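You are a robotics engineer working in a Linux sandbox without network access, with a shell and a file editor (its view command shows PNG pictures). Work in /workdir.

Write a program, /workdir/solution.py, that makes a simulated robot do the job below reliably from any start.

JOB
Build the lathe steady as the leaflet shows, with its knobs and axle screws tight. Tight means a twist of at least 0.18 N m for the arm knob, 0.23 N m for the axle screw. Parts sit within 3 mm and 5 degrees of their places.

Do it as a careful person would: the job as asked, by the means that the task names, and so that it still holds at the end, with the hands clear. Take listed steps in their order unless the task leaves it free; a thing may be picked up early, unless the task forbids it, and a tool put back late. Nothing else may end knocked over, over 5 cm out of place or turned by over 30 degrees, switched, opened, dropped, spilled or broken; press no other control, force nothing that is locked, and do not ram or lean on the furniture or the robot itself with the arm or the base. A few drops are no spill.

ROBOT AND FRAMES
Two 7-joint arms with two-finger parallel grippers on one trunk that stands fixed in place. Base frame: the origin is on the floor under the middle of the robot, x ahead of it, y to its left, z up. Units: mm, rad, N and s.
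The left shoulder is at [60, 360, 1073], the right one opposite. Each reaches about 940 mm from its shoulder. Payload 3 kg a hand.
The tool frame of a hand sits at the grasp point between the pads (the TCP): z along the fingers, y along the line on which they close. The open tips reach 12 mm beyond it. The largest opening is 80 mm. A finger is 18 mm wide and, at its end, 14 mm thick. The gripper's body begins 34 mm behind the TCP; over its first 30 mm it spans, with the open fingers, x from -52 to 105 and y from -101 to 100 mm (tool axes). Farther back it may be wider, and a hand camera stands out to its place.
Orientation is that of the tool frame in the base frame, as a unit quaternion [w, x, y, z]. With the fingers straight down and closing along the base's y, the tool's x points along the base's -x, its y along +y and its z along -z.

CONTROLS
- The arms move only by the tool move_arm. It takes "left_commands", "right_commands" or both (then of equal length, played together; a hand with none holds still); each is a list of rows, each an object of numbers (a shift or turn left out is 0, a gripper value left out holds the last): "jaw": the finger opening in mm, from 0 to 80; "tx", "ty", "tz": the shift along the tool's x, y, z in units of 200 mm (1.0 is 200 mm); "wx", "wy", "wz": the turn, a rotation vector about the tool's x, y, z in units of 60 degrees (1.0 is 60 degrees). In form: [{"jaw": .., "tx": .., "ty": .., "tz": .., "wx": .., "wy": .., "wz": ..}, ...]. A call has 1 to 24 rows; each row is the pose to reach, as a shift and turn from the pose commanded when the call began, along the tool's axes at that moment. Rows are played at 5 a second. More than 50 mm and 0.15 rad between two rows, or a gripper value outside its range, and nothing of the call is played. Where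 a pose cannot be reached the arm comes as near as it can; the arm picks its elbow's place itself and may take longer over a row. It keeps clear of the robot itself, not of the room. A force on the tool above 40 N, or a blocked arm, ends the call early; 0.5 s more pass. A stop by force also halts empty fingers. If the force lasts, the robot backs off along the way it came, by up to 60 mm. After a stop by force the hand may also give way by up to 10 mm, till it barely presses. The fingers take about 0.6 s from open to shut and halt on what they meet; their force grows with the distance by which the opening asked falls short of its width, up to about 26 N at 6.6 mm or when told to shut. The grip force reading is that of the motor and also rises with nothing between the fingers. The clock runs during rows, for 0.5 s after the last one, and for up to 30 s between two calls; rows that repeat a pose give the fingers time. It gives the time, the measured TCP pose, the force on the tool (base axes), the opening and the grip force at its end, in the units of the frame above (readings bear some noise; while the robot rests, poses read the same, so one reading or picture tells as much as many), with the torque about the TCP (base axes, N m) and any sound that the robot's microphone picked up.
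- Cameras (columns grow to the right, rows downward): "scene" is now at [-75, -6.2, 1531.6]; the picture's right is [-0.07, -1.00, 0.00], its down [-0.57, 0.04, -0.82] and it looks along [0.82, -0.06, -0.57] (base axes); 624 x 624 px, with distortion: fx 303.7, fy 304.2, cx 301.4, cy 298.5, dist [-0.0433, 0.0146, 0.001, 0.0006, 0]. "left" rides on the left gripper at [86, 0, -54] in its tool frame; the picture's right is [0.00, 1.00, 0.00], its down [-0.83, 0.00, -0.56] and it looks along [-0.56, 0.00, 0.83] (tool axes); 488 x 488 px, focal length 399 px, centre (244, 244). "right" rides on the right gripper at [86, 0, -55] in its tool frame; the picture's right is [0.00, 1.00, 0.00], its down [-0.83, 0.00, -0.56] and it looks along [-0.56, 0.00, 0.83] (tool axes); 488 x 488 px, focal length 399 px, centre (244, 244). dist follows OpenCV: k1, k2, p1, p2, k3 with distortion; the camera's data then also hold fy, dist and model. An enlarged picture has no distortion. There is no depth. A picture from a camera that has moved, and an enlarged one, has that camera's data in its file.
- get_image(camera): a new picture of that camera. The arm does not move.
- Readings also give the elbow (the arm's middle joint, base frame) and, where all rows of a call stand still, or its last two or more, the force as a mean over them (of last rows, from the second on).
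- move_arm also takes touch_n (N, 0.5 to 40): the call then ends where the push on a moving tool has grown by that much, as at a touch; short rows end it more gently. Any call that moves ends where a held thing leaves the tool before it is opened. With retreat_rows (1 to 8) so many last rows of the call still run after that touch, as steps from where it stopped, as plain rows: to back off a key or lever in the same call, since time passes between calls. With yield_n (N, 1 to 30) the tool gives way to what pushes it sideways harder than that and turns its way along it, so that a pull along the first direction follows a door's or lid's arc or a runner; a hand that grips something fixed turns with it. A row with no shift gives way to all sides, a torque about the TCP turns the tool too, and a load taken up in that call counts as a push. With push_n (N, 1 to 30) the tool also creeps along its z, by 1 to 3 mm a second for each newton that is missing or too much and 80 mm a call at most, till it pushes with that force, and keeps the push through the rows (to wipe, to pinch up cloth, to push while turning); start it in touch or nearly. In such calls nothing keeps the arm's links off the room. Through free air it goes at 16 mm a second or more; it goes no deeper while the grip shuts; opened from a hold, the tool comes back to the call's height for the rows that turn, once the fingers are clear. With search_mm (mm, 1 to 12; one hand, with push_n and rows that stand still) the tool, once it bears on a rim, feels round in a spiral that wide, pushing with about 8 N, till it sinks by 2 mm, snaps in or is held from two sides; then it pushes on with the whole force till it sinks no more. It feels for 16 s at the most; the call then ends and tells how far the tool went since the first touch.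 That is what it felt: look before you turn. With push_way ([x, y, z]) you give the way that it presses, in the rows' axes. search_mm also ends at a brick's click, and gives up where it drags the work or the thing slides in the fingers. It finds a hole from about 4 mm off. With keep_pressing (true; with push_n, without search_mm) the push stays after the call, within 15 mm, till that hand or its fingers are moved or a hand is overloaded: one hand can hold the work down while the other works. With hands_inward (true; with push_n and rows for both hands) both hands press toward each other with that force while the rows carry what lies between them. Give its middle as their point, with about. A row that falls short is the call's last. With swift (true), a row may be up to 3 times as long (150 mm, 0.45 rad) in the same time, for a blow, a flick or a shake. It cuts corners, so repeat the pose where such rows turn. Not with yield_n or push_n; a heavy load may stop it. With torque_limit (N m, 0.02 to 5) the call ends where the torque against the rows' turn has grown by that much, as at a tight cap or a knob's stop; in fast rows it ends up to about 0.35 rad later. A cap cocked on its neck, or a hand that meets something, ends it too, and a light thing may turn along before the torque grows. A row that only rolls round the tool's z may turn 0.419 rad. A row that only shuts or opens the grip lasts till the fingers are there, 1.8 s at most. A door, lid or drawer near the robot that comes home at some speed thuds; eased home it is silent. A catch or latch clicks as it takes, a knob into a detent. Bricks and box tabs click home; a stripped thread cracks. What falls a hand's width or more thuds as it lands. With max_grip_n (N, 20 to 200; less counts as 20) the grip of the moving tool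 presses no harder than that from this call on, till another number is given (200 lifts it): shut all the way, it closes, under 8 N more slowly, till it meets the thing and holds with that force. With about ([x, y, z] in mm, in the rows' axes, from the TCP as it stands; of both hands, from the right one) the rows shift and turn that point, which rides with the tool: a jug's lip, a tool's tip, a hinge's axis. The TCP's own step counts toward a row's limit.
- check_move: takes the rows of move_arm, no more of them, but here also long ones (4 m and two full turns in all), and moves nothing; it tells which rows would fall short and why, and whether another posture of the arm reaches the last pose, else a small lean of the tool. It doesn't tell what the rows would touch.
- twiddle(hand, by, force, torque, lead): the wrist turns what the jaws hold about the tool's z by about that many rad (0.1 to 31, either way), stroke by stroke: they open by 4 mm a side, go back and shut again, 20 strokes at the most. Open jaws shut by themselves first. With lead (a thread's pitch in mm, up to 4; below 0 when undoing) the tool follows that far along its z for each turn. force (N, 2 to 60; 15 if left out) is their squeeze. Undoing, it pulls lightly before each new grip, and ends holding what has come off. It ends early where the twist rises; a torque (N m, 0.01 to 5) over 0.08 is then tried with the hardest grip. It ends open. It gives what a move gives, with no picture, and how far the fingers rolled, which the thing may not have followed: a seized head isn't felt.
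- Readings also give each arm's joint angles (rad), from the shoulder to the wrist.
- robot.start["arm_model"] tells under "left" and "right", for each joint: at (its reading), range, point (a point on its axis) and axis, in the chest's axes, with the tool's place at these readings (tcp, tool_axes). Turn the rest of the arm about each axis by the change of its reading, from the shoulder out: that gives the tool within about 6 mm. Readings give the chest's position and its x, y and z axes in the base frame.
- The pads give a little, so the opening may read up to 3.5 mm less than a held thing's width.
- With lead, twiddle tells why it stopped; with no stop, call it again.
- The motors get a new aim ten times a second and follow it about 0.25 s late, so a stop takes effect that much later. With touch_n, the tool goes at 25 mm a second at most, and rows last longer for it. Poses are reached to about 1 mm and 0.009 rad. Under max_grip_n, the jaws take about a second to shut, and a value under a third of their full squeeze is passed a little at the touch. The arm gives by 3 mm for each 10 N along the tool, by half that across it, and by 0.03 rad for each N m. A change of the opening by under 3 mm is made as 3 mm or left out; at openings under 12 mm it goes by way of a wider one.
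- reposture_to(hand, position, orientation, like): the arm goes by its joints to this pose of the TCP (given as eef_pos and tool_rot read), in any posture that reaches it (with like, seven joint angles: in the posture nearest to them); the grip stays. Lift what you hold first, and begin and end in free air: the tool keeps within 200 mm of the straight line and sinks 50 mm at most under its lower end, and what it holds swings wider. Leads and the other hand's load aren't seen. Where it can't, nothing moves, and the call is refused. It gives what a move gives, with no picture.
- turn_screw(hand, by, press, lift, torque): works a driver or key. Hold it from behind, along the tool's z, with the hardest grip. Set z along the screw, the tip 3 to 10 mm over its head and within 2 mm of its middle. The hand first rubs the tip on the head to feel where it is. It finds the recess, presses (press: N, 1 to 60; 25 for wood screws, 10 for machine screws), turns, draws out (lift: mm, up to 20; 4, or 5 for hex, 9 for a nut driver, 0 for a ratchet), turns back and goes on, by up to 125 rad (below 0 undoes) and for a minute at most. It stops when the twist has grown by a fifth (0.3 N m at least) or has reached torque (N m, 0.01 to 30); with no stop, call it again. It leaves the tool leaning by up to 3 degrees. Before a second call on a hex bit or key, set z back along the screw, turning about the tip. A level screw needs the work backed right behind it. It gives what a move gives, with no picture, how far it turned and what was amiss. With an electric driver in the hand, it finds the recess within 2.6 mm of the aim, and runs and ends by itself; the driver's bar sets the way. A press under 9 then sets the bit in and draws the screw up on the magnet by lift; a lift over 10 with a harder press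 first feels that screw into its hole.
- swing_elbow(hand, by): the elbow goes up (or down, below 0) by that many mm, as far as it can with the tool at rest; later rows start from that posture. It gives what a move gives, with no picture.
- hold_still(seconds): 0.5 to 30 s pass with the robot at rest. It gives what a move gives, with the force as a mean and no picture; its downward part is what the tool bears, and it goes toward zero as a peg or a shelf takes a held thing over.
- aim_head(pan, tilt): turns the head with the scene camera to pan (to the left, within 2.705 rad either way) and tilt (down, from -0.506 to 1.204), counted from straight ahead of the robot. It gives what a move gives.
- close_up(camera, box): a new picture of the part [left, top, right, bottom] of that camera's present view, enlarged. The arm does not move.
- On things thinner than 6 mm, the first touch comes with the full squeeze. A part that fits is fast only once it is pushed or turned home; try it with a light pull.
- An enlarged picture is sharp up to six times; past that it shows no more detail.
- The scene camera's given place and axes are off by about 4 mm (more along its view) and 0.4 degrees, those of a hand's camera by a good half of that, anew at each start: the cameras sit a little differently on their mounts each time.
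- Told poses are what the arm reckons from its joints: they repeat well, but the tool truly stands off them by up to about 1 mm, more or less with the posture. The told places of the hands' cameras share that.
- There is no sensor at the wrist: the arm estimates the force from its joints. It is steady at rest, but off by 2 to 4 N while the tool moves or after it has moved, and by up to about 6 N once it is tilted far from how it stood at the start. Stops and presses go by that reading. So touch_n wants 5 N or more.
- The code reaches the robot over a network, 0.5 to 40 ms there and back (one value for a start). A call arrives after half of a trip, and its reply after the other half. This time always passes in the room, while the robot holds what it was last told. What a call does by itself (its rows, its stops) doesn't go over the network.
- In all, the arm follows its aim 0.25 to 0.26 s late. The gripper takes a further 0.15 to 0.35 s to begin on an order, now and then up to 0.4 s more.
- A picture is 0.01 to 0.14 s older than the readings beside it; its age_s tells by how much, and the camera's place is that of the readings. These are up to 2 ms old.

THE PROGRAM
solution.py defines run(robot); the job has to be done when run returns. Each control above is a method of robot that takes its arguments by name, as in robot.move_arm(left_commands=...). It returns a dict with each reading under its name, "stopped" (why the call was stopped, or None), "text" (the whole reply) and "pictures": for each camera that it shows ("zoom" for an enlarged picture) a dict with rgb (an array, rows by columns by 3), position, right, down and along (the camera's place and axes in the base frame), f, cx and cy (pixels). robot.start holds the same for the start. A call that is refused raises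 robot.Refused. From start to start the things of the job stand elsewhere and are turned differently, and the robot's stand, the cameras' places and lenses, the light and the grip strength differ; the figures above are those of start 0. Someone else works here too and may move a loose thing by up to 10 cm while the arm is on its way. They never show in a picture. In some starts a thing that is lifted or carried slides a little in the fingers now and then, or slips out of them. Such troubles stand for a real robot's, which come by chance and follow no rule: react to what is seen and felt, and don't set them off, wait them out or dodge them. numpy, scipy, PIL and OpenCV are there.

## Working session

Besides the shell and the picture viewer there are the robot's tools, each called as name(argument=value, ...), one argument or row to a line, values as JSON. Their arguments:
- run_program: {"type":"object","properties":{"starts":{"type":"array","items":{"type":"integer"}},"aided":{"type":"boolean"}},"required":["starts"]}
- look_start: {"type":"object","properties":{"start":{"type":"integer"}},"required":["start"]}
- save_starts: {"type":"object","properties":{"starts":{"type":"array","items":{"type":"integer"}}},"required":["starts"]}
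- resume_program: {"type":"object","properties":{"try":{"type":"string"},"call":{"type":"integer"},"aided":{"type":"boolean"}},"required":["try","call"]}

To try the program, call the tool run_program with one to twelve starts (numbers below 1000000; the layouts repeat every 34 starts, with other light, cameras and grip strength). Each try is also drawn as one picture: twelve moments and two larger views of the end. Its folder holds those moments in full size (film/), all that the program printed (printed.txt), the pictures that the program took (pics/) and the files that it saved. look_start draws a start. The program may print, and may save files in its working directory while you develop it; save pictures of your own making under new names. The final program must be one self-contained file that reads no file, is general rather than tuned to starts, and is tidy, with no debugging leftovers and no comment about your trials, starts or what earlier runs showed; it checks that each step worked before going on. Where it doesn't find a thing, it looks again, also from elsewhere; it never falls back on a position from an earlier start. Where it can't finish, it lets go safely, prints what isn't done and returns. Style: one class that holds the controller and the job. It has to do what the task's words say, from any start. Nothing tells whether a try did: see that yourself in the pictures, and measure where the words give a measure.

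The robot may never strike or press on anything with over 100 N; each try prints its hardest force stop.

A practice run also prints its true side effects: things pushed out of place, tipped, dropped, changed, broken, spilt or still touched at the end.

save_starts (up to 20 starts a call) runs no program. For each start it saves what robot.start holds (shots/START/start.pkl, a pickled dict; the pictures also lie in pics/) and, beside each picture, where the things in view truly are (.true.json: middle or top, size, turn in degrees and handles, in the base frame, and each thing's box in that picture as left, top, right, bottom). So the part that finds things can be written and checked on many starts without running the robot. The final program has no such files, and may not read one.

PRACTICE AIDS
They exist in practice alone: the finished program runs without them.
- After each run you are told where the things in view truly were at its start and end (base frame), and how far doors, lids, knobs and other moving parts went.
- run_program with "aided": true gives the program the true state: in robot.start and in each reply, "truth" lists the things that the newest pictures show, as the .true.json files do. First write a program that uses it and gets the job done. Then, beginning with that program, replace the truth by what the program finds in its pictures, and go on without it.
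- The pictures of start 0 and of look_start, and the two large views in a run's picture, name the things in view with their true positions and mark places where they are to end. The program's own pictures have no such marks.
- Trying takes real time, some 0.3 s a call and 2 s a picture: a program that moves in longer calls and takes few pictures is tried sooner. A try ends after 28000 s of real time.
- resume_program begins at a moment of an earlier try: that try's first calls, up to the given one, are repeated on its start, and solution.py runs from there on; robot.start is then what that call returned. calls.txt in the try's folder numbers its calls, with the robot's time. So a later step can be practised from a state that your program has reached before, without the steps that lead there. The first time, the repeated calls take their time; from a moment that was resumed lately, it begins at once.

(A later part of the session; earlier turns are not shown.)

```bash
cd /workdir && cat src/e_find.py | sed -n 1,310p
```

```text
# ---------------------------------------------------------------- finding things

def plan_view(shot, image, middle, span, step):
    """A square of the level through middle, seen from straight above (rows along x), and its points."""
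    ticks = np.arange(-span, span + 1, step)
    points = middle + np.stack([*np.meshgrid(ticks, ticks, indexing="ij"), np.zeros((len(ticks),) * 2)], -1)
    return sample(image, project(shot, points)), points


def find_ring(shot, layers, level):
    """The fit of the ring, which is sought as a bright band between a dark bore and a dark surround."""
    grey = cv2.GaussianBlur(shot.image.mean(-1), (0, 0), 1.5 * scale_at(shot, unproject(shot, shot.centre, level)))
    grey = np.minimum(grey, np.percentile(grey, 70))
    view, points = plan_view(shot, grey, unproject(shot, shot.centre, level + RING_TOP), 330, 3)
    radius = np.hypot(*np.meshgrid(*[np.arange(-141, 142, 3)] * 2))
    bands = [(radius > low) & (radius < high) for low, high in ((69, 122), (45, 62), (130, 142))]
    pattern = sum(weight * band / band.sum() for weight, band in zip((2, -1, -1), bands))
    centre = points.reshape(-1, 3)[cv2.filter2D(view, -1, pattern).argmax()] - UP * RING_TOP
    ring = fit([shot], [layer(MODELS["ring"].solids[0])], pose(centre), [8, 8, 5, 0, 0, 0], 10).pose
    bright = np.array([[x, y, RING_TOP] for x in (-132, -144) for y in np.linspace(-62, 62, 6)])
    dim = np.vstack([bright * [0, 1, 1] - [160, 0, 0], [[-130, 80, RING_TOP], [-130, -80, RING_TOP]],
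                     *[solid.cloud[4:] * 0.7 + solid.frame[:3, 3] * 0.3 for solid in MODELS["ring"].layers[1].solids]])
    frames = [ring @ level_pose((0, 0, 0), yaw) for yaw in deg(np.arange(0, 360, 2))]
    merit = [np.subtract(*[sample(grey, project(shot, apply(frame, spots))[None]).mean() for spots in (bright, dim)])
             for frame in frames]
    return best_of(fit([shot], layers, frames[(np.argmax(merit) + third) % 180], [3, 3, 4, 0, 0, 0.05], 5)
                   for third in (0, 60, 120))


COUNTS = {"arm": 3, "foot": 1, "wheel": 3, "axle": 3, "screw": 3, "knob": 3, "washer": 3}
BARS, DISCS = ("arm", "foot"), ("washer", "wheel")
SLACK, SURE = 0.6, {kind: 0.65 if kind in BARS + DISCS else 0.5 for kind in COUNTS}
REST_TILTS = {"arm": [0], "foot": [0], "washer": [0, 90], "wheel": [0, 90], "knob": [0, 53, 90, 180],
              "axle": [0, 99], "screw": [80]}


def greenness(logs):
    return logs[..., 1] - (logs[..., 0] + logs[..., 2]) / 2


def tones(shot, ground, level):
    """Log colours, freed of exposure and cast so that the mat, which lies at `level`, reads zero."""
    logs = np.log(cv2.GaussianBlur(shot.image, (0, 0), 1) + 4)
    grid = np.stack(np.meshgrid(*[np.linspace(4, side - 5, 30) for side in shot.size]), -1)
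    points, colours = unproject(shot, grid, level), sample(logs, grid)
    heights = height_at(ground, points)
    usable = in_view(shot, points) & (np.abs(heights - level) < 35) & (greenness(colours) < 0.15)
    offsets = colours - np.where(np.abs(heights - level)[..., None] < 1, 0, [0.74, 0.65, 0.63])
    return logs - np.median(offsets[usable if usable.any() else ...].reshape(-1, 3), 0).astype(np.float32)


def likeness(kind, logs):
    """How well colours (see tones) suit a kind of part, from 0 to 1."""
    light, warmth, green = logs.mean(-1), logs[..., 0] - logs[..., 2], greenness(logs)
    if kind in ("knob", "screw"):
        dark = ramp(-light - 5 * green, 0.1, 0.7) if kind == "knob" else ramp(-light, 0.3, 2.0)
        return dark * (1 - ramp(warmth, 0.25, 0.5)) * (1 - ramp(green, 0.1, 0.2))
    if kind == "washer":
        return ramp(light - 2.5 * warmth, 0.25, 0.75) * (1 - ramp(green, 0.1, 0.2))
    if kind in BARS:
        return ramp(warmth, 0.2, 0.32) * (0.5 + 0.5 * ramp((green - 0.03 * warmth) * (1 if kind == "foot" else -1), -0.02, 0.02))
    return ramp(warmth, 0.3, 0.55) * (0.2 + 0.8 * ramp((green - 0.13 * warmth) * (1 if kind == "axle" else -1), -0.03, 0.03))


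def colour_share(kind, shots, frame):
    """How much of a part's place has the part's colour, in the picture where that is most."""
    solids = MODELS[kind].layers[-1].solids
    points = apply(frame, np.vstack([0.8 * skin(solid)[::3] + 0.2 * solid.frame[:3, 3] for solid in solids]))
    shares = [likeness(kind, sample(shot.tones, project(shot, points)[None])[0][in_sight(shot, points)]) for shot in shots]
    return float(max(share.sum() / max(len(share), 0.3 * len(points)) for share in shares))


def bush_evidence(shots, frame):
    """How much more brass than other colour there is where a knob in this pose would show its bush."""
    bush, head = MODELS["knob"].solids[:2]
    points, total = 0.85 * skin(bush) + 0.15 * bush.frame[:3, 3], 0.0
    for shot in shots:
        rays = apply(inverse(frame), shot.frame[:3, 3]) - points
        crossings = points + rays * (2 * bush.half[2] - points[:, 2:]) / rays[:, 2:]
        bare = apply(frame, points[(rays[:, 2] < 0) | (np.hypot(*crossings[:, :2].T) > head.half[0] + 3)])
        bare = bare[in_sight(shot, bare)]
        if len(bare):
            colours = sample(shot.tones, project(shot, bare)[None])[0]
            total += (ramp(colours[:, 0] - colours[:, 2], 0.3, 0.55) - 0.3).sum()
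    return total


def flipped(frame, height):
    """A pose turned upside down about a point on its z axis."""
    return frame @ pose(UP * 2 * height, turn([np.pi, 0, 0]))


def centred(kind, centre, rotation):
    return pose(centre - rotation @ MODELS[kind].middle, rotation)


def centre_of(thing):
    return apply(thing.pose, MODELS[thing.kind].middle)


def tilt_of(frame):
    return angle_between(frame[:3, 2], UP)


def terrain(heights):
    """A height map with a narrowed and a widened copy, which allow for errors beside steps."""
    return Bag(exact=heights, narrow=-widen(-heights, 2), wide=widen(heights, 2))


def lowered(kind, frame, ground):
    """The frame moved up or down till the part touches the ground."""
    return shifted(frame, -UP * headroom(ground.narrow, frame, MODELS[kind].skin))


def overhang(kind, frame, ground):
    """How far a part's middle lies outside the points that bear it."""
    points = apply(frame, MODELS[kind].skin)
    borne = points[points[:, 2] - height_at(ground.wide, points) < 2, :2]
    if len(borne) < 2:
        return np.inf
    middle = apply(frame, MODELS[kind].middle)[:2]
    return max(0.0, -cv2.pointPolygonTest(cv2.convexHull((borne - middle).astype(np.float32)), (0, 0), True))


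def attitudes(kind, tilts, step):
    """Rotations of a part with these tilts, about every so many degrees around."""
    found = []
    for tilt in tilts:
        span = 360 if tilt % 180 or kind in BARS else 60 if kind == "knob" else 1
        spin = turn(UP * deg(30 if kind == "knob" else 0))
        found += [turn(UP * yaw) @ turn([0, deg(tilt), 0]) @ spin for yaw in deg(np.arange(0, span, step))]
    return found


def levelled(kind, frame):
    """The frame turned to the nearest tilt that the part can have on level ground."""
    if kind in DISCS and frame[2, 2] < 0:
        frame = flipped(frame, MODELS[kind].middle[2])
    tilt = deg(min(REST_TILTS[kind], key=lambda rest: abs(deg(rest) - tilt_of(frame))))
    axis = heading(bearing(frame[:3, 2])) * np.sin(tilt) + UP * np.cos(tilt)
    return turned(frame, swing(frame[:3, 2], axis), apply(frame, MODELS[kind].middle))


def grounded(kind, frame, shots, ground):
    """The frame moved along the line of sight till the part touches the ground."""
    ray = np.mean([shot.frame[:3, 3] for shot in shots], 0) - apply(frame, MODELS[kind].middle)
    frames = np.array([shifted(frame, ray / ray[2] * rise) for rise in np.arange(-14, 14.1, 1.0)])
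    return lowered(kind, frames[np.abs(headroom(ground.narrow, frames, MODELS[kind].skin)).argmin()], ground)


def examine(kind, shots, frame, ground, reach):
    """Fits a loose part near a pose, as lying flat and as leaning, and gives the likelier with its merit."""
    shape, tip = MODELS[kind], 0.08 if kind in BARS else 0.3
    first = fit(shots, shape.layers, frame, [reach, reach, 2, tip, tip, 0.3], reach, shape.middle, SLACK)
    if kind == "knob":  # its outline hardly tells on which side the bush is
        first.pose = max(first.pose, flipped(first.pose, shape.solids[1].frame[2, 3]), key=lambda side: bush_evidence(shots, side))
    things = [Bag(kind=kind, pose=first.pose, flat=False, merit=0.0)]
    for flat, start in ((True, levelled(kind, first.pose)), (False, first.pose)) if first.match > 0.3 else ():
        doubt = [2, 2, 0.05, 0, 0, 0.1] if flat else [2, 2, 0.3, tip / 2, tip / 2, 0.1]
        found = fit(shots, shape.layers, grounded(kind, start, shots, ground), doubt, 2.5, shape.middle, SLACK)
        merit = found.match * min(1.0, found.seen / 25) * ramp(colour_share(kind, shots, found.pose), 0.05, 0.5)
        merit -= 0.06 * (not flat) + 0.05 * min(4.0, overhang(kind, found.pose, ground))
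        things.append(Bag(kind=kind, pose=found.pose, flat=flat, merit=float(merit)))
    return max(things, key=lambda thing: thing.merit)


def identify(kind, shots, centre, rotations, ground):
    """The best fit of a part around a place. If no given rotation serves well, other attitudes are tried."""
    def best(frames, *rivals):
        fits = [examine(kind, shots, lowered(kind, frame, ground), ground, 10 if kind in BARS else 6) for frame in frames]
        return max([*rivals, *fits], key=lambda thing: thing.merit)

    thing = best([centred(kind, centre, rotation) for rotation in rotations])
    if kind in (*BARS, "screw") and 0.2 < thing.merit < 0.9:
        length = thing.pose[:3, 2] * 8 if kind == "screw" else thing.pose[:3, 0] * 14
        thing = best([shifted(thing.pose, length * steps) for steps in (-2, -1, 1, 2)], thing)
    if thing.flat and thing.merit > (0.85 if kind in BARS else 0.68) or colour_share(kind, shots, thing.pose) < 0.15:
        return thing
    if kind in BARS:
        return best([turned(thing.pose, thing.pose[:3, axis] * tip, centre_of(thing))
                     for axis, tip in ((0, 0.3), (0, -0.3), (1, 0.1), (1, -0.1))], thing)
    tilts = {"screw": (55, 85, 115), "axle": (45, 80, 115), "knob": (25, 55, 90)}.get(kind, (25, 55))
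    return best([centred(kind, centre, rotation) for rotation in attitudes(kind, tilts, 45)], thing)


def stencil(kind, rotation, step):
    """A filter that answers to a part's outline as seen from above."""
    half = int((70 if kind in BARS else 32) / step)
    frame, body = centred(kind, np.zeros(3), rotation), np.zeros((2 * half + 1,) * 2, np.uint8)
    for solid in MODELS[kind].solids:
        paint(body, apply(frame, solid.cloud)[:, 1::-1] / step + half)
    around = cv2.dilate(body, np.ones((7, 7), np.uint8)).astype(np.float32) - body
    if kind in DISCS and rotation[2, 2] > 0.9:
        cv2.circle(body, (half, half), int((3 if kind == "washer" else 10) / step), 0, -1)
    return (body / body.sum() - around / around.sum()).astype(np.float32)


def mosaic(shots, level):
    """The tones of pictures that were taken from one place, as seen from above on a level."""
    middle = np.mean([unproject(shot, (shot.size - 1) / 2, level) for shot in shots], 0)
    view = None
    for shot in shots:
        colours, points = plan_view(shot, shot.tones, middle, 250, 2)
        seen = in_view(shot, points, -4)
        view = view or Bag(tones=colours, points=points, seen=seen, step=2, eye=shot.frame[:3, 3])
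        view.tones[seen], view.seen = colours[seen], view.seen | seen
    return view


def footprint(solids, view, margin):
    """The mask of solids in a view from above."""
    mask, level = np.zeros(view.seen.shape, np.uint8), view.points[0, 0, 2]
    for solid in solids:
        points = view.eye + (solid.cloud - view.eye) * (level - view.eye[2]) / (solid.cloud[:, 2:] - view.eye[2])
        paint(mask, (points - view.points[0, 0])[:, 1::-1] / view.step)
    return widen(mask, int(np.ceil(margin / view.step))) > 0


def sightings(kind, view, ground, known, count):
    """Places that look like a part: (strength, centre, likely rotations). `known` solids are left out."""
    rotations = attitudes(kind, REST_TILTS[kind], 10 if kind in BARS else 15)
    rise = height_at(ground.wide, view.points) - view.points[..., 2]
    vacant = view.seen & ~footprint(known, view, 2) & (rise > -25)
    evidence = (likeness(kind, view.tones) * vacant).astype(np.float32)
    answers = np.array([cv2.filter2D(evidence, -1, stencil(kind, rotation, view.step)) for rotation in rotations])
    best = answers.max(0) * (vacant & (rise < 60))
    for _ in range(count):
        peak = np.unravel_index(best.argmax(), best.shape)
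        order = np.argsort(-answers[(slice(None), *peak)])
        chosen = [*order[:2], *[index for index in order if rotations[index][2, 2] > 0.9][:1]]
        centre = view.points[peak]
        lift = height_at(ground.narrow, centre) + (6 if kind == "screw" else MODELS[kind].middle[2]) - centre[2]
        yield best[peak], centre + (view.eye - centre) * lift / (view.eye - centre)[2], [rotations[i] for i in set(chosen)]
        best[np.linalg.norm(view.points - centre, axis=-1) < (40 if kind in BARS else 14)] = 0


def facing(shots, point):
    """The shots that show some of the surroundings of a point."""
    return [shot for shot in shots if (np.abs(project(shot, point) - shot.size / 2) < shot.size / 2 + 25).all()]


def overlap(first, second):
    """Whether two fits claim the same room."""
    near = np.linalg.norm(centre_of(first) - centre_of(second))
    return near < (25 if first.kind in BARS else 7 if "screw" in (first.kind, second.kind) else 15)


def disproved(thing, phantoms):
    """Whether a find is like one that a closer look has not borne out."""
    return any(other.kind == thing.kind and thing.merit < min(other.merit + 0.1, 0.75)
               and np.linalg.norm(centre_of(thing) - centre_of(other)) < 20 for other in phantoms)


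def find_parts(kind, wanted, shots, views, ground, known, phantoms):
    """The best `wanted` loose parts of a kind."""
    found, tried = [], []
    places = [place for view in views for place in sightings(kind, view, ground, known, wanted + 6)]
    for strength, centre, rotations in sorted(places, key=lambda place: -place[0]):
        sure = [centre_of(thing) for thing in found if thing.merit > SURE[kind]]
        if strength < 0.08 or len(tried) > wanted + 12 or len(sure) >= wanted:
            break
        if all(np.hypot(*(centre - spot)[:2]) > 8 for spot in tried + sure) and facing(shots, centre):
            tried.append(centre)
            thing = identify(kind, facing(shots, centre), centre, rotations, ground)
            rivals = [other.merit for other in found if overlap(thing, other)]
            if thing.merit > max([0.3, *rivals]) and not disproved(thing, phantoms):
                found = [other for other in found if not overlap(thing, other)] + [thing]
    return sorted(found, key=lambda thing: -thing.merit)[:wanted]


def fit_key(shots, board, frame):
    """The fit of the key, which can lean in its block, from about this pose."""
    screen = build_up(np.zeros(MAP_SIZE, np.float32), [placed(board, MODELS["board"].solids[-1])])
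    shots = [changed(shot, screen=screen) for shot in shots]
    for reach in (6, 2):
        found = fit(shots, MODELS["key"].layers, frame, [0.4, 0.4, 0.5, 0.04, 0.04, 0.2], reach, UP * 22, SLACK * (len(shots) > 1))
        frame = found.pose
    return found


def cloth_solids(view):
    """Blocks that stand for a green cloth in a view from above."""
    green = cv2.erode((view.seen & (greenness(view.tones) > 0.2) & (likeness("axle", view.tones) < 0.1)).astype(np.uint8),
                      np.ones((5, 5), np.uint8))
    return [block(14, 14, 0, point[2] + 15, point[:2]) for point in view.points[::4, ::4][green[::4, ::4] > 0]]


def table_heights(board):
    """Height map of the table around the board, with the leaflet that leans behind that and the planks beside it."""
    leaflet = [block(200, 700, 0, 30 + 2.4 * depth, (300 + depth, -30)) for depth in range(0, 130, 5)]
    planks = [block(200, 220, 0, 10, (256, y)) for y in (-561, 561)]
    solids = [block(900, 1350, -50, -BOARD_TOP, (255, 0)), *leaflet, *planks]
    return build_up(np.zeros(MAP_SIZE, np.float32), [placed(board, solid) for solid in solids])


def bench_heights(table, board):
    """Height map of the table with the board on it."""
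    solids = [block(310, 800, -BOARD_TOP, 0), *MODELS["board"].solids[1:]]
    return build_up(table, [placed(board, solid) for solid in solids])


def fit_board(shots, frame):
    return fit(shots, MODELS["board"].layers, frame, [8, 8, 0, 0, 0, 0.02], 10, slack=SLACK).pose


def solids_of(things):
    return [placed(thing.pose, solid) for thing in things for solid in MODELS[thing.kind].solids]
```

```bash
cd /workdir && grep -n '!!' runs/030_start43/log.txt; grep -n '!!' runs/030_start41/log.txt; cat lg.sh
```

```text
211: 324  587.5   !! set_down RuntimeError('the left hand did not get where it was sent (stopped in row 8 (left hand): the held thing left the tool; the commanded pose is now the measured one)') 
213: 327  593.8   !! set_down RuntimeError('the knob is not in the fingers') 
283: 457  843.5   !! set_down RuntimeError('the place for the knob is not free') 
285: 461  854.5   !! set_down RuntimeError('the knob is not in the fingers') 
# lg.sh run start from to [width] [grep]
grep -v -E "^ +[0-9]+ +[0-9.]+ +(arm|foot|wheel|axle|screw|knob|washer)( \[|$)" runs/$1_start$2/log.txt | awk -v a=$3 -v b=$4 '$1>=a && $1<=b' | grep -E "${6:-.}" | sed -e 's/; the commanded pose[^[]*//; s/the force on the tool changed by as much as was asked/TOUCH/; s/stopped in row/row/; s/ (left hand)//; s/ (right hand)//; s/move_arm //; s/  */ /g' | cut -c1-${5:-230}
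```

```bash
cd /workdir && ./lg.sh 030 43 305 345 260; echo ......; ./lg.sh 030 43 440 490 260
```

```text
 306 543.1 shut 27.0
 311 553.7 shut 27.0
 312 556.4 * {'torque_limit': 0.18} [779. 34.4 806.4] yaw-81 lean0>-6 F [1.6, -2.5, 0.1] Tz -0.04 w 27.0 row 9: the torque grew by the amount asked
 313 568.6 * twiddle {'by': 0.8, 'torque': 0.3, 'lead': 1.0} [778.6 34.8 806.4] yaw-93 lean0>-20 F [1.2, -0.9, 0.2] Tz 0.06 w 42.4 the twist at the wrist rose to the torque asked for ['fingers rolled: 0.017', 'strokes: 2']
 316 572.2 fit sight_ring d [-0.23 0.75 -0.03] r [-0.1] match 0.79/978 of 78 78 52 40 39
 316 572.2 fit seat_in d [ 0.28 -0.25 -0. ] r [-0. 0. 0.] match 0.59/239
 316 572.2 arm1 True at [-0.44 0.13] yaw -0.0 hole [-0.44 0.16] 0.77/425 0.85/195 0.58/191 0.58/197
 316 572.2 fit see_seated d [-0.06 -0.65 -1.01] r [30.] match 0.89/90 of 23 18 88 88 88 88
 316 572.2 >add knob
 316 572.2 <plan PLAN idx None cost 6.4 | knob [877.6 240.4 748.8] tilt0.0>-85 yaw29.8 m0.84 | pick left [876.7 241. 767.6] yaw-30 lean17>-30 g(18, 0)[-1.1 0. 18.8] open44 | put left [697. 246.9 768.4] yaw-150 lean18>-150 g(18, 0)[-1.1 0. 18.8] open44 
 318 576.9 seen knob [877.4 239.8 748.8] tilt0.0>158 yaw29.8 m0.83 d [-0.19 -0.61 0. ]
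 321 582.0 lower left off [-0.5 -0.15 0.11] rot 0.1 F [0.3, -0.5, 1.1] str 695
 322 583.3 shut 27.0
 323 585.5 <pick True 
 324 587.5 * {} [796.1 242.9 823.8] yaw-83 lean9>-80 F [0.9, -1.3, 0.7] Tz 0.01 w 0.0 row 8: the held thing left the tool
 324 587.5 !! set_down RuntimeError('the left hand did not get where it was sent (row 8: the held thing left the tool
 324 587.5 >regroup
 327 593.8 !! set_down RuntimeError('the knob is not in the fingers') 
 327 593.8 >regroup
......
 440 812.9 * twiddle {'by': 0.8, 'torque': 0.3, 'lead': 1.0} [617. -44.5 807.1] yaw-33 lean0>-16 F [-0.4, -1.6, -0.5] Tz 0.04 w 42.4 the twist at the wrist rose to the torque asked for ['fingers rolled: 0.349', 'strokes: 2']
 443 816.0 fit sight_ring d [-1.81 -0.75 -0.03] r [-1.1] match 0.73/998 of 73 73 73 41 44
 443 816.0 fit seat_in d [ 0.07 -0.07 -0. ] r [-0. -0. -0.] match 0.59/239
 443 816.0 arm2 True at [-0.3 -0.04] yaw 0.0 hole [-0.3 -0.08] 0.77/426 0.93/196 0.73/195 0.66/199
 443 816.0 fit see_seated d [ 0.61 -0.56 -1.29] r [31.4] match 0.92/89 of 26 12 90 91 88 88
 443 816.0 >add knob
 443 816.0 <plan PLAN idx None cost 12.4 | knob [818.7 253.4 763.1] tilt90.0>80 yaw-9.3 m0.78 | pick left [821.4 273.4 769.4] yaw-100 lean36>-92 g(-54, 30)[ 5.5 -3.2 20.1] open47 | put left [611.8 177. 769.7] yaw119 lean54>-60 g(-54, 30)[ 5.5 -3.2 20.1] open47
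 445 821.5 seen knob [818.2 252.5 763. ] tilt90.0>80 yaw-9.6 m0.82 d [-0.38 -0.91 -0.13]
 448 826.8 lower left off [-0.45 0.56 -0.25] rot 0.2 F [-1.4, -0.9, 0.0] str 695
 449 828.4 shut 30.6
 450 830.5 <pick True 
 455 840.0 fit see_held d [3.86 0.06 1.71] r [ 0.4 12.4 -0.3] match 0.44/131 of 37 43 43 44 42 40 38
 457 843.5 * {'touch_n': 8.0} [613.2 177.1 785.4] yaw119 lean53>-59 F [-0.7, 0.5, 0.1] Tz 0.04 w 0.0 row 5: the held thing left the tool
 457 843.5 lower left off [ 1.4 0.12 15.74] rot 0.3 F [-0.7, 0.5, 0.1] str 483
 457 843.5 !! set_down RuntimeError('the place for the knob is not free') 
 457 843.5 >regroup
 461 854.5 !! set_down RuntimeError('the knob is not in the fingers') 
 461 854.5 >regroup
 485 879.3 fit fit_board d [-0.16 -0.88 -0. ] r [ 0. -0. 0.] match 0.81/1154
 485 879.3 fit regroup d [0.4 0.81 0. ] r [-0. -0. 0.1] match 0.72/4473
 485 879.3 stock: ring [718.6 -51.5 749.1] tilt0.0>-78 yaw-65.1 key [ 865.5 -338.2 751.3] tilt2.4>-132 yaw89.9 missing {}
 485 879.3 >add knob
 485 879.3 <plan PLAN idx 0 cost 2.4 | knob [615.8 172. 748.8] tilt0.0>-119 yaw165.2 m0.62 | pick right [615.8 172. 767.8] yaw105 lean0>60 g(0, 0)[ 0. 0. 19.] open44 | put right [ 762.5 -145.8 807.1] yaw54 lean0>101 g(0, 0)[ 0. 0. 19.] open44 
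 487 890.9 seen knob [614.5 172.2 748.9] tilt3.2>95 yaw165.2 m0.75 d [-1.39 0.83 0.15]
 490 896.1 lower right off [ 0.12 0.23 -0. ] rot 0.4 F [0.8, 1.0, 3.4] str 695
```

```bash
cd /workdir && grep -n '!!' runs/030_start70/log.txt | head -5; grep -h -E "search_mm|push_n" runs/030_start*/log.txt runs/029_start*/log.txt | grep -v "'push_n': 5" | cut -c1-330 | head -60
```

```text
88: 150  268.3   !! pick RuntimeError('the arm did not come away') 
90: 153  273.1   !! set_down RuntimeError('the arm is not in the fingers') 
355: 547 1034.0    !! confirm RuntimeError('the axle does not sit on its seat') 
399: 606 1131.7   !! mount RuntimeError('the axle would not go on its seat') 
438: 658 1209.2   !! mount RuntimeError('the axle would not go on its seat') 
 101  185.6    * move_arm {'push_n': 8} [767.7  13.1 783.2] yaw55 lean0>-62 F [0.4, -0.5, 6.6] Tz -0.16 w 26.9 None 
 172  303.3    * move_arm {'push_n': 8, 'search_mm': 3} [ 764.5 -152.9  791.8] yaw40 lean0>-24 F [-0.2, -1.0, 1.1] Tz 0.0 w 24.1 stopped in row 3 (right hand): it sank and bears again, or is held from two sides; the commanded pose is now t ['the right tool went since the first touch: [-0.8, -0.6, -14.5]']
 191  332.7    * move_arm {'push_n': 8, 'search_mm': 3} [776.2  28.2 791.1] yaw-49 lean0>-43 F [-0.9, 0.0, 1.3] Tz -0.09 w 24.1 stopped in row 3 (left hand): it sank and bears again, or is held from two sides; the commanded pose is now th ['the left tool went since the first touch: [-1.1, 0.4, -14.7]']
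  89  165.7    * move_arm {'push_n': 15, 'search_mm': 3} [662.2  67.4 786.8] yaw25 lean0>-40 F [-0.5, 0.6, 2.9] Tz -0.04 w 27.8 stopped in row 3 (left hand): it sank and bears again, or is held from two sides; the commanded pose is now th ['the left tool went since the first touch: [-0.3, 0.3, -15.1]']
 143  265.9    * move_arm {'push_n': 8} [634.9 -46.4 783.3] yaw-3 lean0>-46 F [0.5, 1.1, 8.2] Tz -0.05 w 27.0 None 
 181  330.0    * move_arm {'push_n': 8, 'search_mm': 3} [778.6  33.3 791.6] yaw-49 lean0>-69 F [-1.3, -0.3, 0.9] Tz -0.03 w 24.1 stopped in row 3 (left hand): it sank and bears again, or is held from two sides; the commanded pose is now th ['the left tool went since the first touch: [-0.4, 0.2, -14.8]']
 471  889.2    * move_arm {'push_n': 8, 'search_mm': 3} [738.8 -96.5 798.2] yaw38 lean0>109 F [0.3, -1.7, 0.2] Tz 0.0 w 11.1 stopped in row 3 (right hand): it sank and bears again, or is held from two sides; the commanded pose is now t ['the right tool went since the first touch: [1.7, -2.1, -0.8]']
 853 1853.6  * move_arm {'push_n': 8, 'push_way': [0.0022746353588558, -0.006252833754224393, 0.9999778638070077], 'search_mm': 3} [ 864.1 -339.9  856.3] yaw-89 lean1>-39 F [0.9, -0.8, 0.4] Tz -0.13 w 19.6 stopped in row 3 (right hand): it sank and bears again, or is held from two sides; the commanded pose is now t ['the right t
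  85  152.0    * move_arm {'push_n': 15, 'search_mm': 3} [659.4  68.2 793.5] yaw26 lean0>-95 F [-0.6, -0.4, 1.4] Tz 0.07 w 27.6 stopped in row 3 (left hand): it sank and bears again, or is held from two sides; the commanded pose is now th ['the left tool went since the first touch: [-0.6, 0.6, -15.2]']
 103  186.8    * move_arm {'push_n': 8} [768.   18.7 783.1] yaw55 lean0>-62 F [0.6, 0.4, 7.0] Tz 0.23 w 27.2 None 
 158  291.4    * move_arm {'push_n': 8} [ 752.5 -116.   783.8] yaw115 lean0>-32 F [-2.1, 0.2, 7.8] Tz -0.21 w 27.2 None 
 650 1200.0    * move_arm {'push_n': 8, 'search_mm': 3} [679.2 -47.2 800. ] yaw55 lean0>83 F [-0.6, -0.5, 3.5] Tz -0.21 w 11.0 stopped in row 3 (right hand): it sank and bears again, or is held from two sides; the commanded pose is now t ['the right tool went since the first touch: [0.6, -1.2, -0.1]']
 538 1017.0    * move_arm {'push_n': 8, 'search_mm': 3} [739.2 -20.6 799.2] yaw56 lean0>42 F [-3.2, -2.0, 2.5] Tz 0.08 w 11.0 stopped in row 3 (right hand): it sank and bears again, or is held from two sides; the commanded pose is now t ['the right tool went since the first touch: [-3.3, -3.5, -1.2]']
  85  155.2    * move_arm {'push_n': 15, 'search_mm': 3} [677.5  77.1 787.3] yaw25 lean0>-5 F [-1.6, -0.3, -1.3] Tz 0.0 w 27.6 stopped in row 3 (left hand): it sank and bears again, or is held from two sides; the commanded pose is now th ['the left tool went since the first touch: [-0.5, -0.1, -15.2]']
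  93  173.4    * move_arm {'push_n': 15, 'search_mm': 3} [642.3 -57.5 786.2] yaw26 lean0>-67 F [1.6, -1.0, 2.4] Tz 0.0 w 27.8 stopped in row 3 (left hand): it sank and bears again, or is held from two sides; the commanded pose is now th ['the left tool went since the first touch: [-0.7, -0.1, -14.9]']
 129  244.1    * move_arm {'push_n': 8} [ 634.7 -163.   783.1] yaw-2 lean0>-1 F [1.5, 3.0, 7.8] Tz -0.14 w 27.0 None 
 138  261.8    * move_arm {'push_n': 8} [ 635.3 -163.1  783. ] yaw-2 lean0>-1 F [-3.0, -0.2, 7.4] Tz 0.06 w 27.0 None 
 171  323.3    * move_arm {'push_n': 8} [768.9 -96.8 783. ] yaw56 lean0>54 F [-2.7, 1.7, 8.0] Tz 0.08 w 27.0 None 
 227  397.4    * move_arm {'push_n': 8, 'search_mm': 3} [777.3  34.6 791.4] yaw-49 lean0>-46 F [0.8, 1.0, 0.7] Tz 0.13 w 24.4 stopped in row 3 (left hand): it sank and bears again, or is held from two sides; the commanded pose is now th ['the left tool went since the first touch: [-0.9, 0.6, -14.8]']
 956 1804.4  * move_arm {'push_n': 8, 'push_way': [-0.0074392423374579275, -0.006267982654642142, 0.9999526839140371], 'search_mm': 3} [ 864.  -341.3  894.7] yaw-90 lean2>19 F [-2.5, 2.9, 6.4] Tz 0.21 w 19.9 None ['the right tool went since the first touch: [1.0, -2.9, -0.5]']
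```

```bash
cd /workdir && sed -n 1,200p src/f_plan.py
```

```text
# ---------------------------------------------------------------- ways to hold a part

# width: between the pads; span: the stretch of the part's height that the pads may bear on, of which they need `least`;
# tcp: its height in a straight grip; twins: turns about z that leave the part alike; tilt: the most (degrees) between
# fingers and axis; entry: the height over its seat at which the part meets its peg or hole; drop: a fall that it takes.
HOLDS = {
    "foot": Bag(width=28.0, span=(5, 29), least=8, tcp=21.0, twins=2, tilt=36, entry=16.0, drop=2.0),
    "arm": Bag(width=28.0, span=(0.5, 11.5), least=3.5, tcp=16.7, twins=1, tilt=28, entry=28.0, drop=2.0),
    "washer": Bag(width=26.0, span=(0.5, 8.5), least=3.5, tcp=13.5, twins=24, tilt=55, entry=16.0, drop=3.0),
    "knob": Bag(width=28.5, span=(10, 21), least=5, tcp=19.0, twins=6, tilt=136, entry=7.0, drop=0.8),
    "axle": Bag(width=12.0, span=(12, 29), least=7, tcp=27.0, twins=24, tilt=136, entry=6.0, drop=0.8),
    "wheel": Bag(width=38.0, span=(2.5, 15.5), least=5, tcp=17.0, twins=24, tilt=55, entry=19.0, drop=3.0),
    "screw": Bag(width=5.7, span=(7, 34), least=9, tcp=28.0, twins=24, tilt=118, entry=35.5, drop=3.0),
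}
KEY_GRIP, KEY_DEPTH = 106.0, 41.0
RING_LANE = (cylinder(129, 0, 30), block(68, 148, 0, 30, (-120, 0)))
STEADY_ROOM = (block(100, 170, 0, 30, (-125, 0)), *[block(80, 90, 0, 30, heading(a)[:2] * 125, a) for a in STUDS])
CLEARANCES = ((4, 16, 0.0), (2, 12, 0.7), (1, 8, 2.0), (0, 5, 5.0))  # free margin, extra opening, cost


def make_grip(rotation, anchor, spot, width, cost=0.0, family=None, across=True):
    """A grip: `part` is the part's pose in the tool frame, with its point `anchor` at a spot (x, z) of the pads.

    With a direct grip the part can be mounted, and is let go `rise` above its seat. `doubt` is the play that
    the pads leave to the part, and `reading` the range in which the shut jaws then stand.
    """
    part = pose(np.array([spot[0], 0, spot[1]]) - rotation @ anchor, rotation)
    return Bag(part=part, tool=inverse(part), width=width, cost=cost, family=family, across=across, direct=False, rise=0.0,
               doubt=[1.5, 0.1, 1.5, 0.01, 0.05, 0.01], reading=(max(1.5, width - 5), width + 1.2))


def bearing_length(kind, grip, anchor, spin):
    """The length on which the pads bear on the part, or zero if a wider piece of it is in the hand's way."""
    hold, points = HOLDS[kind], apply(grip.part, MODELS[kind].skin)
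    beside = (np.abs(points[:, 1]) > grip.width / 2 + 0.6) & (np.abs(points[:, 0]) < 9.2) & (points[:, 2] < 12.5)
    if beside.any() or points[:, 2].min() < -31:
        return 0.0
    lengths = []
    for x in (-5.7, 5.7) if kind == "knob" and not spin else (anchor[0],):
        edge = apply(grip.part, np.linspace([x, 0, hold.span[0]], [x, 0, hold.span[1]], 40))
        lengths.append(((np.abs(edge[:, 0]) < 8.3) & (edge[:, 2] > -4.5) & (edge[:, 2] < 11)).mean() * np.ptp(hold.span))
    return min(lengths)


def grips_across(kind):
    """Grips that close across the part's axis."""
    hold, found = HOLDS[kind], []
    middle = np.mean(hold.span)
    anchors = {"arm": [(x, 0, middle) for x in (0, -16, 16, -33, 33, -49, 49)],
               "foot": [(x, 0, middle) for x in (0, -20, 20, -45, 45)],
               "screw": [(0, 0, middle + z) for z in (-2, -1, 0, 1, 2)]}.get(kind, [(0, 0, middle)])
    for tilt, spin, anchor in product(range(-135, 136, 9), {"arm": (0, 180), "knob": (0, 30)}.get(kind, (0,)), anchors):
        if abs(tilt) > hold.tilt:
            continue
        rotation = turn([0, deg(tilt), 0]) @ FINGERS_DOWN @ turn(UP * deg(spin))
        depths = (3.5, 6, 7.8, 9.5, 11, 12.5) if tilt else hold.tcp - middle + np.array([0, 1.5, 3, 5, 8])
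        for spot in product((0,) if kind in BARS else (0, -3, 3, -6, 6), depths):
            grip = make_grip(rotation, anchor, spot, 31.6 if spin == 30 else hold.width, 0.0, (tilt, spin))
            length = bearing_length(kind, grip, anchor, spin)
            if length < hold.least:
                continue
            grip.cost = (4 * hold.least / length + 0.1 * abs(spot[0]) + 0.03 * abs(anchor[0]) + 0.5 * (spin == 30)
                         + 0.03 * abs(tilt) * (kind != "screw"))
            if kind == "screw":
                depth = min(9.0, apply(grip.tool, fingers(0, 0, 99))[:, 2].min() - 1.3)
                grip.direct, grip.rise = depth > 5.5 and 25 < abs(tilt) < 65, hold.entry - depth
                grip.cost += (0.3 * (9 - depth) + 1.5 * (tilt > 0)) * grip.direct
            else:
                grip.direct = not tilt and not spot[0] and spin != 30 and abs(anchor[0]) < 25
                grip.cost += 0.1 * spot[1] * grip.direct
                if grip.direct:
                    grip.doubt = [1.5, 0.1, 1.5, 0.003, 0.02, 0.003] if kind in BARS else [0.3, 0.1, 2, 0.003, 0.01, 0.01]
            found.append(grip)
    return found


def grips_on_flange(kind):
    """Grips that close across the flange of a lying part."""
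    flange = MODELS[kind].solids[1]
    return [make_grip(turn([0, deg(tilt), 0]) @ FINGERS_DOWN, flange.frame[:3, 3], spot, 2 * flange.half[0],
                      6 + 0.2 * abs(spot[0]) + 0.2 * spot[1], (tilt, 2), False)
            for tilt in (*range(45, 136, 9), *range(-135, -44, 9)) for spot in product((0, -3.5, 3.5, -6, 6), (6, 8, 9.5))]


def grips_along(kind):
    """Grips that close on the two ends of a lying part."""
    shape = MODELS[kind]
    return [make_grip(turn([deg(skew), 0, 0]), shape.middle, spot, shape.height, 8 + 0.2 * abs(spot[0]) + 0.2 * spot[1], (skew, 1), False)
            for skew in (*range(70, 111, 10), *range(-110, -69, 10)) for spot in product((0, -4, 4), (5, 6.5, 8))]


@cache
def grips(kind, direct=False):
    found = grips_across(kind) + (grips_on_flange(kind) + grips_along(kind) if kind in ("screw", "axle") else [])
    return [grip for grip in found if grip.direct or not direct]


def pinch_fit(points, spots):
    """How the pads meet a body, given in the tool's axes, when it is shifted to each of the spots (x, z).

    Gives the y of both contacts and how far they are from facing each other: infinite if one is off its pad.
    """
    x, y, z = points.T.astype(np.float32)
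    x, z = (own + shifts[:, None] for own, shifts in zip((x, z), spots.T.astype(np.float32)))
    between, padded = (np.abs(x) < 9.2) & (z < 12.5), (np.abs(x) < 7.8) & (z > -4.5) & (z < 11)
    high, low = np.where(between, y, -99).max(1), np.where(between, y, 99).min(1)
    contacts = [padded & (y > high[:, None] - 0.7), padded & (y < low[:, None] + 0.7)]
    misses = [np.where(contacts, place, np.inf).min(2).max(0) - np.where(contacts, place, -np.inf).max(2).min(0) for place in (x, z)]
    return high, low, np.hypot(*np.maximum(misses, 0))


def pinches(thing):
    """Makeshift grips from all sides, for a part that no proper grip can take as it lies. It may turn in them."""
    shape, found = MODELS[thing.kind], []
    points = np.vstack([skin(solid, max(2.0, solid.half[:2].max() / 14)) for solid in shape.solids])
    offsets = {"screw": np.outer([-8, 4, 15], UP), "axle": np.outer([-5, 5], UP)}.get(thing.kind, np.zeros((1, 3)))
    anchors = shape.middle + (np.outer([0, -35, 35], [1, 0, 0]) if thing.kind in BARS else offsets)
    spots = np.array(list(product((0, -3.5, 3.5, -7, 7, -10, 10), (4, 7, 9.5, 12, 14.5))))
    outward = min((centre_of(thing) - shoulder for shoulder in SHOULDERS.values()), key=np.linalg.norm)
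    for yaw, tilt, roll, anchor in product(range(0, 360, 15), range(-49, 50, 7), range(-20, 21, 10), anchors):
        tool = turn(UP * (bearing(outward) + deg(yaw))) @ FINGERS_DOWN @ turn([0, deg(tilt), 0]) @ turn([deg(roll), 0, 0])
        rotation = tool.T @ thing.pose[:3, :3]
        if (HAND_CORNERS @ tool[2]).min() < -30 or thing.kind in BARS and np.abs(rotation[1]).max() < 0.97:
            continue
        for spot, high, low, miss in zip(spots, *pinch_fit((points - anchor) @ rotation.T, spots)):
            if miss < 0.4 * (high - low) < 19:
                cost = 6 + 12 * miss / (high - low) + 0.25 * abs(spot[0]) + 0.03 * spot[1] ** 2
                grip = make_grip(rotation, anchor + rotation[1] * (high + low) / 2, spot, np.ceil(high - low), cost, (tilt, roll), False)
                grip.doubt, grip.reading = [2, 1, 2, 0.15, 0.15, 0.15], (1.5, grip.width + 3)
                found.append(grip)
    return found


def ring_grips():
    """Grips on the ring's band, with one finger in the bore."""
    return [make_grip(FINGERS_DOWN @ turn(UP * (side * np.pi / 2 - a)), heading(a) * 96, (0, depth), 58.0, depth / 3)
            for a in deg(np.arange(-135, 136, 15)) for side in (1, -1) for depth in (17, 24)]


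def head_grip():
    """The grip on a screw's head, with the fingertips."""
    head = MODELS["screw"].solids[-1]
    return make_grip(FINGERS_DOWN, UP * head.cloud[:, 2].min(), (0, 13), 2 * head.half[0])


def key_grip(frame):
    """The grip on the key's handle, from above, with the camera toward the robot's left."""
    grip = make_grip(FINGERS_DOWN @ turn(UP * np.pi * (frame[1, 0] > 0)), UP * KEY_GRIP, (0, 0), 20.0)
    grip.doubt = [1.5, 0.3, 1.5, 0.01, 0.04, 0.01]
    return grip


def within_reach(hand, frame, part, pivot, most):
    """The tool pose for the key's frame, leaned toward the robot as far as the reach asks and by `most` degrees at most."""
    axis = np.cross(frame[:3, 1] * np.sign(frame[0, 1]), UP)
    tools = [turned(frame, axis * lean, apply(frame, UP * pivot)) @ inverse(part) for lean in deg(np.arange(0, most + 0.1, 0.5))]
    return next((tool for tool in tools if posture(hand, tool)[0] < 710), tools[-1])


def lies(frame):
    return abs(frame[2, 2]) < 0.7


def twins(kind, frame):
    """The poses in which a part looks as it does in this one. One that lies on its side may also be rolled a little."""
    count = HOLDS[kind].twins
    if count == 24 and tilt_of(frame) > 0.02:
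        frame = pose(frame[:3, 3], turn(UP * bearing(frame[:3, 2])) @ turn([0, tilt_of(frame), 0]))
    spins = np.arange(count) * 360 / count
    if lies(frame):
        spins = np.add.outer(spins[::12 if count == 24 else 1], np.arange(-18, 19, 6)).ravel()
    return np.array([frame @ level_pose((0, 0, 0), spin) for spin in deg(spins)])


def nearest_twin(kind, frame, like):
    """The twin of a part's pose that is turned least against another pose."""
    if kind in DISCS and frame[:3, 2] @ like[:3, 2] < 0:
        frame = flipped(frame, MODELS[kind].middle[2])
    count, own = HOLDS[kind].twins, frame[:3, :3].T @ like[:3, :3]
    spin = np.arctan2(own[1, 0] - own[0, 1], own[0, 0] + own[1, 1])
    return frame @ level_pose((0, 0, 0), spin if count == 24 or lies(frame) else spin - wrap(spin, 2 * np.pi / count))


# ---------------------------------------------------------------- planning

def margins(heights):
    """A height map widened by each margin that the planner asks about."""
    return {margin: widen(heights, margin) for margin in (0, 1, 2, 4, 7)}


def tightness(room, tools, width):
    """The cost of the lack of room around tool poses, and the opening that the fingers can have there."""
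    cost, opening = np.full(len(tools), np.inf), np.zeros(len(tools))
    left = np.flatnonzero((headroom(room[0], tools, fingers(width, width + 5, 99)) > 0.7)
                          & (headroom(room[7], tools, HAND_CORNERS) > 3))
    for margin, extra, price in CLEARANCES:
        wide = min(80.0, width + extra)
        clear = headroom(room[margin], tools[left], fingers(width, wide)) > 0.7
        cost[left[clear]], opening[left[clear]], left = price, wide, left[~clear]
    clear = np.isfinite(cost)
```

```bash
cd /workdir && ./lg.sh 030 70 528 552 250; grep -h -B1 -A1 "search_mm" runs/030_start41/log.txt runs/030_start43/log.txt runs/029_start*/log.txt| grep -E "lower|search" | sed -e 's/; the commanded pose[^[]*//' | cut -c1-120,200-330 | head -50
```

```text
 528 993.0 lower right off [-0.1 -0.47 0.45] rot 0.3 F [0.8, 1.5, 0.1] str 482
 529 994.3 shut 11.3
 530 996.4 <pick True 
 530 996.4 >mount 1
 533 1000.3 fit see_held d [-0.01 -0.05 0.27] r [ 0. -0. -0.] match 0.94/100 of 
 534 1000.3 fit sight_ring d [-0.42 -0.2 -0.02] r [0.1] match 0.88/791 of 
 534 1000.3 fit seat_in d [-0.08 0.08 0. ] r [ 0. 0. -0.] match 0.97/112
 537 1005.5 * {'touch_n': 8.0} [742. -17.3 805.5] yaw54 lean0>162 F [0.0, 1.0, 0.1] Tz 0.04 w 11.3 row 7: TOUCH
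 537 1005.5 lower right off [-0.04 -0.08 5.08] rot 0.3 F [0.0, 1.0, 0.1] str 678
 538 1017.0 * {'push_n': 8, 'search_mm': 3} [739.2 -20.6 799.2] yaw56 lean0>42 F [-3.2, -2.0, 2.5] Tz 0.08 w 11.0 row 3: it sank and bears again, or is held from two sides['the right tool went since the first touch: [-3.3, -3.5, -1.2]']
 538 1017.0 <insert True 
 541 1020.8 fit sight_ring d [-1.09 0.11 -0.01] r [0.1] match 0.88/997 of 
 541 1020.8 fit seat_in d [-0.08 0.15 -0. ] r [-0. 0. -0.] match 0.74/159
 541 1020.8 fit see_seated d [-1.38 -2.88 -0. ] r [1.] match 0.69/80 of 
 543 1023.3 fit sight_ring d [0.09 0.02 0. ] r [-0.1] match 0.89/934 of 
 543 1023.3 fit seat_in d [-0.17 0.21 0. ] r [-0. -0. -0.] match 0.73/150
 543 1023.3 fit see_seated d [-1.87 -2.95 0. ] r [-0.8] match 0.64/76 of 
 545 1027.7 fit sight_ring d [0.17 0.13 0.01] r [-0.] match 0.87/1011 of 
 545 1027.7 fit seat_in d [-0.13 -0.01 -0. ] r [ 0. 0. -0.] match 0.64/147
 545 1027.7 fit see_seated d [ 2.06 -2.38 0. ] r [0.1] match 0.62/74 of 
 547 1034.0 fit sight_ring d [-0.35 -0.24 0.03] r [0.1] match 0.82/1199 of 
 547 1034.0 fit seat_in d [-0.26 0. -0. ] r [-0. -0. -0.] match 0.61/149
 547 1034.0 fit see_seated d [-2.69 0.23 0. ] r [1.2] match 0.60/74 of 
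 547 1034.0 !! confirm RuntimeError('the axle does not sit on its seat') 
 547 1034.0 >regroup
  88  162.6    lower left off [ 0.24 -0.21 14.94] rot 0.2 F [0.2, 1.4, -0.4] str 586
  89  165.7    * move_arm {'push_n': 15, 'search_mm': 3} [662.2  67.4 786.8] yaw25 lean0>-40 F [-0.5, 0.6, 2.9] Tz -0.04two sides['the left tool went since the first touch: [-0.3, 0.3, -15.1]']
 180  326.9    lower left off [-0.22  0.37 15.6 ] rot 0.2 F [0.3, 1.5, 0.3] str 703
 181  330.0    * move_arm {'push_n': 8, 'search_mm': 3} [778.6  33.3 791.6] yaw-49 lean0>-69 F [-1.3, -0.3, 0.9] Tz -0.0 two sides['the left tool went since the first touch: [-0.4, 0.2, -14.8]']
 470  879.6    lower right off [0.33 0.41 4.98] rot 0.2 F [-0.6, 1.6, -1.3] str 642
 471  889.2    * move_arm {'push_n': 8, 'search_mm': 3} [738.8 -96.5 798.2] yaw38 lean0>109 F [0.3, -1.7, 0.2] Tz 0.0 w o sides['the right tool went since the first touch: [1.7, -2.1, -0.8]']
 852 1848.7  lower right off [-0.48 -0.4  38.35] rot 0.1 F [0.9, 1.0, -0.9] str 709
 853 1853.6  * move_arm {'push_n': 8, 'push_way': [0.0022746353588558, -0.006252833754224393, 0.9999778638070077], 'searw 19.6 stopped in row 3 (right hand): it sank and bears again, or is held from two sides['the right tool went since the first touch
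  84  148.9    lower left off [ 0.75 -0.12 15.41] rot 0.2 F [-0.8, -0.1, 0.1] str 584
  85  152.0    * move_arm {'push_n': 15, 'search_mm': 3} [659.4  68.2 793.5] yaw26 lean0>-95 F [-0.6, -0.4, 1.4] Tz 0.07two sides['the left tool went since the first touch: [-0.6, 0.6, -15.2]']
 649 1191.8    lower right off [0.59 0.6  5.61] rot 0.3 F [0.3, -0.6, 0.4] str 607
 650 1200.0    * move_arm {'push_n': 8, 'search_mm': 3} [679.2 -47.2 800. ] yaw55 lean0>83 F [-0.6, -0.5, 3.5] Tz -0.21 two sides['the right tool went since the first touch: [0.6, -1.2, -0.1]']
  84  152.2    lower left off [ 0.56  0.34 15.27] rot 0.3 F [-1.2, 0.8, -0.7] str 596
  85  155.2    * move_arm {'push_n': 15, 'search_mm': 3} [677.5  77.1 787.3] yaw25 lean0>-5 F [-1.6, -0.3, -1.3] Tz 0.0 wo sides['the left tool went since the first touch: [-0.5, -0.1, -15.2]']
  92  170.8    lower left off [-0.34  0.34 15.81] rot 0.3 F [1.1, 0.4, 1.0] str 634
  93  173.4    * move_arm {'push_n': 15, 'search_mm': 3} [642.3 -57.5 786.2] yaw26 lean0>-67 F [1.6, -1.0, 2.4] Tz 0.0 wo sides['the left tool went since the first touch: [-0.7, -0.1, -14.9]']
 226  394.3    lower left off [-0.01 -0.25 15.07] rot 0.2 F [1.3, 2.5, 0.3] str 703
 227  397.4    * move_arm {'push_n': 8, 'search_mm': 3} [777.3  34.6 791.4] yaw-49 lean0>-46 F [0.8, 1.0, 0.7] Tz 0.13 wo sides['the left tool went since the first touch: [-0.9, 0.6, -14.8]']
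 955 1787.3  lower right off [-0.78  0.04 38.49] rot 0.3 F [-0.4, -0.3, 1.0] str 709
 956 1804.4  * move_arm {'push_n': 8, 'push_way': [-0.0074392423374579275, -0.006267982654642142, 0.9999526839140371], '1 w 19.9 None ['the right tool went since the first touch: [1.0, -2.9, -0.5]']
```

```bash
cd /workdir && grep -h "fit_key" runs/030_start*/log.txt runs/029_start*/log.txt | cut -c1-110 | awk 'NR%2==0' | head -40; grep -n "def best_of" -A6 src/*.py; grep -n "def turned" -A5 src/a_geo.py; ls runs/030_start35/*fit_key*
```

```text
  49   65.1  fit fit_key d [0.11 0.05 0.38] r [ 0.  -0.2 -0. ] match 0.87/360
 844 1563.2   fit fit_key d [-0.01 -0.11 -0.08] r [-0.4 -0.   0. ] match 0.24/168
 862 1601.0   fit fit_key d [-0.04 -0.04  0.01] r [-0.   0.  -0.1] match 0.26/171
 880 1638.9   fit fit_key d [-0.03 -0.03  0.03] r [-0.  0. -0.] match 0.26/170
 899 1678.8   fit fit_key d [-0.03 -0.1  -0.06] r [-0.3  0.1  0.2] match 0.28/170
 918 1718.2   fit fit_key d [ 0.04 -0.   -0.02] r [-0.  -0.1 -0.4] match 0.24/170
 936 1756.2   fit fit_key d [-0.04 -0.15 -0.03] r [-0.4  0.1  0.2] match 0.29/172
 955 1796.6   fit fit_key d [-0.03 -0.06  0.1 ] r [-0.1  0.   0. ] match 0.29/172
 973 1834.8   fit fit_key d [ 0.01 -0.05  0.06] r [-0.1 -0.1 -0.2] match 0.23/168
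  49   64.9  fit fit_key d [-0.25 -0.03  0.15] r [-0.   0.1 -0. ] match 0.91/348
 786 1444.4   fit fit_key d [-0.01 -0.07 -0.09] r [-0.  0.  0.] match 0.92/166
 856 1857.0  fit fit_key d [ 0.04 -0.11  0.1 ] r [-0.1 -0.  -0. ] match 0.96/166
  49   66.6  fit fit_key d [0.02 0.09 0.23] r [ 0.  -0.1  0. ] match 0.89/357
 941 1751.2   fit fit_key d [-0.01 -0.15  0.06] r [-0.1  0.  -0. ] match 0.90/165
 992 2019.8  fit fit_key d [ 0.05 -0.06 -0.01] r [-0. -0.  0.] match 0.89/166
  50   66.0  fit fit_key d [-0.33  0.19  0.16] r [0.1 0.1 0.1] match 0.89/356
  49   66.0  fit fit_key d [ 0.17 -0.16  0.18] r [-0.1 -0.2 -0. ] match 0.90/351
 898 1690.2   fit fit_key d [ 0.03 -0.12 -0.04] r [-0.1 -0.  -0. ] match 0.89/168
 949 1928.3  fit fit_key d [0.03 0.02 0.11] r [-0. -0.  0.] match 0.88/167
  49   65.1  fit fit_key d [0.09 0.01 0.34] r [ 0.  -0.2  0. ] match 0.90/357
  51   73.5  fit fit_key d [-0.38  0.05  0.37] r [0. 0. 0.] match 0.84/379
 864 1589.4   fit fit_key d [ 0.08 -0.13  0.17] r [-0.1 -0.   0. ] match 0.90/168
 938 1953.3  fit fit_key d [ 0.08 -0.08  0.05] r [-0. -0. -0.] match 0.90/167
  49   65.8  fit fit_key d [-0.21  0.16  0.24] r [0.1 0.  0. ] match 0.91/361
 917 1666.9   fit fit_key d [ 0.06 -0.16  0.02] r [-0.1 -0.  -0. ] match 0.98/172
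 967 1818.5  fit fit_key d [ 0.12 -0.19  0.12] r [-0.1 -0.1  0. ] match 0.97/170
src/c_fit.py:212:def best_of(fits):
src/c_fit.py-213-    return max(fits, key=lambda found: found.match)
src/c_fit.py-214-
src/c_fit.py-215-
src/c_fit.py-216-def pad_edges(shot, mount):
src/c_fit.py-217-    """The borders between each white finger and its dark pad: points (tool frame), pixels, normals, weights."""
src/c_fit.py-218-    shot, found = changed(shot, frame=mount), []
85:def turned(frame, vector, about):
86-    """The frame turned by a rotation vector about a point."""
87-    rotation = turn(vector)
88-    return pose(about + rotation @ (frame[:3, 3] - about), rotation @ frame[:3, :3])
89-
90-
runs/030_start35/f0844_fit_key.jpg
runs/030_start35/f0862_fit_key.jpg
runs/030_start35/f0880_fit_key.jpg
runs/030_start35/f0899_fit_key.jpg
runs/030_start35/f0918_fit_key.jpg
runs/030_start35/f0936_fit_key.jpg
runs/030_start35/f0955_fit_key.jpg
runs/030_start35/f0973_fit_key.jpg
```

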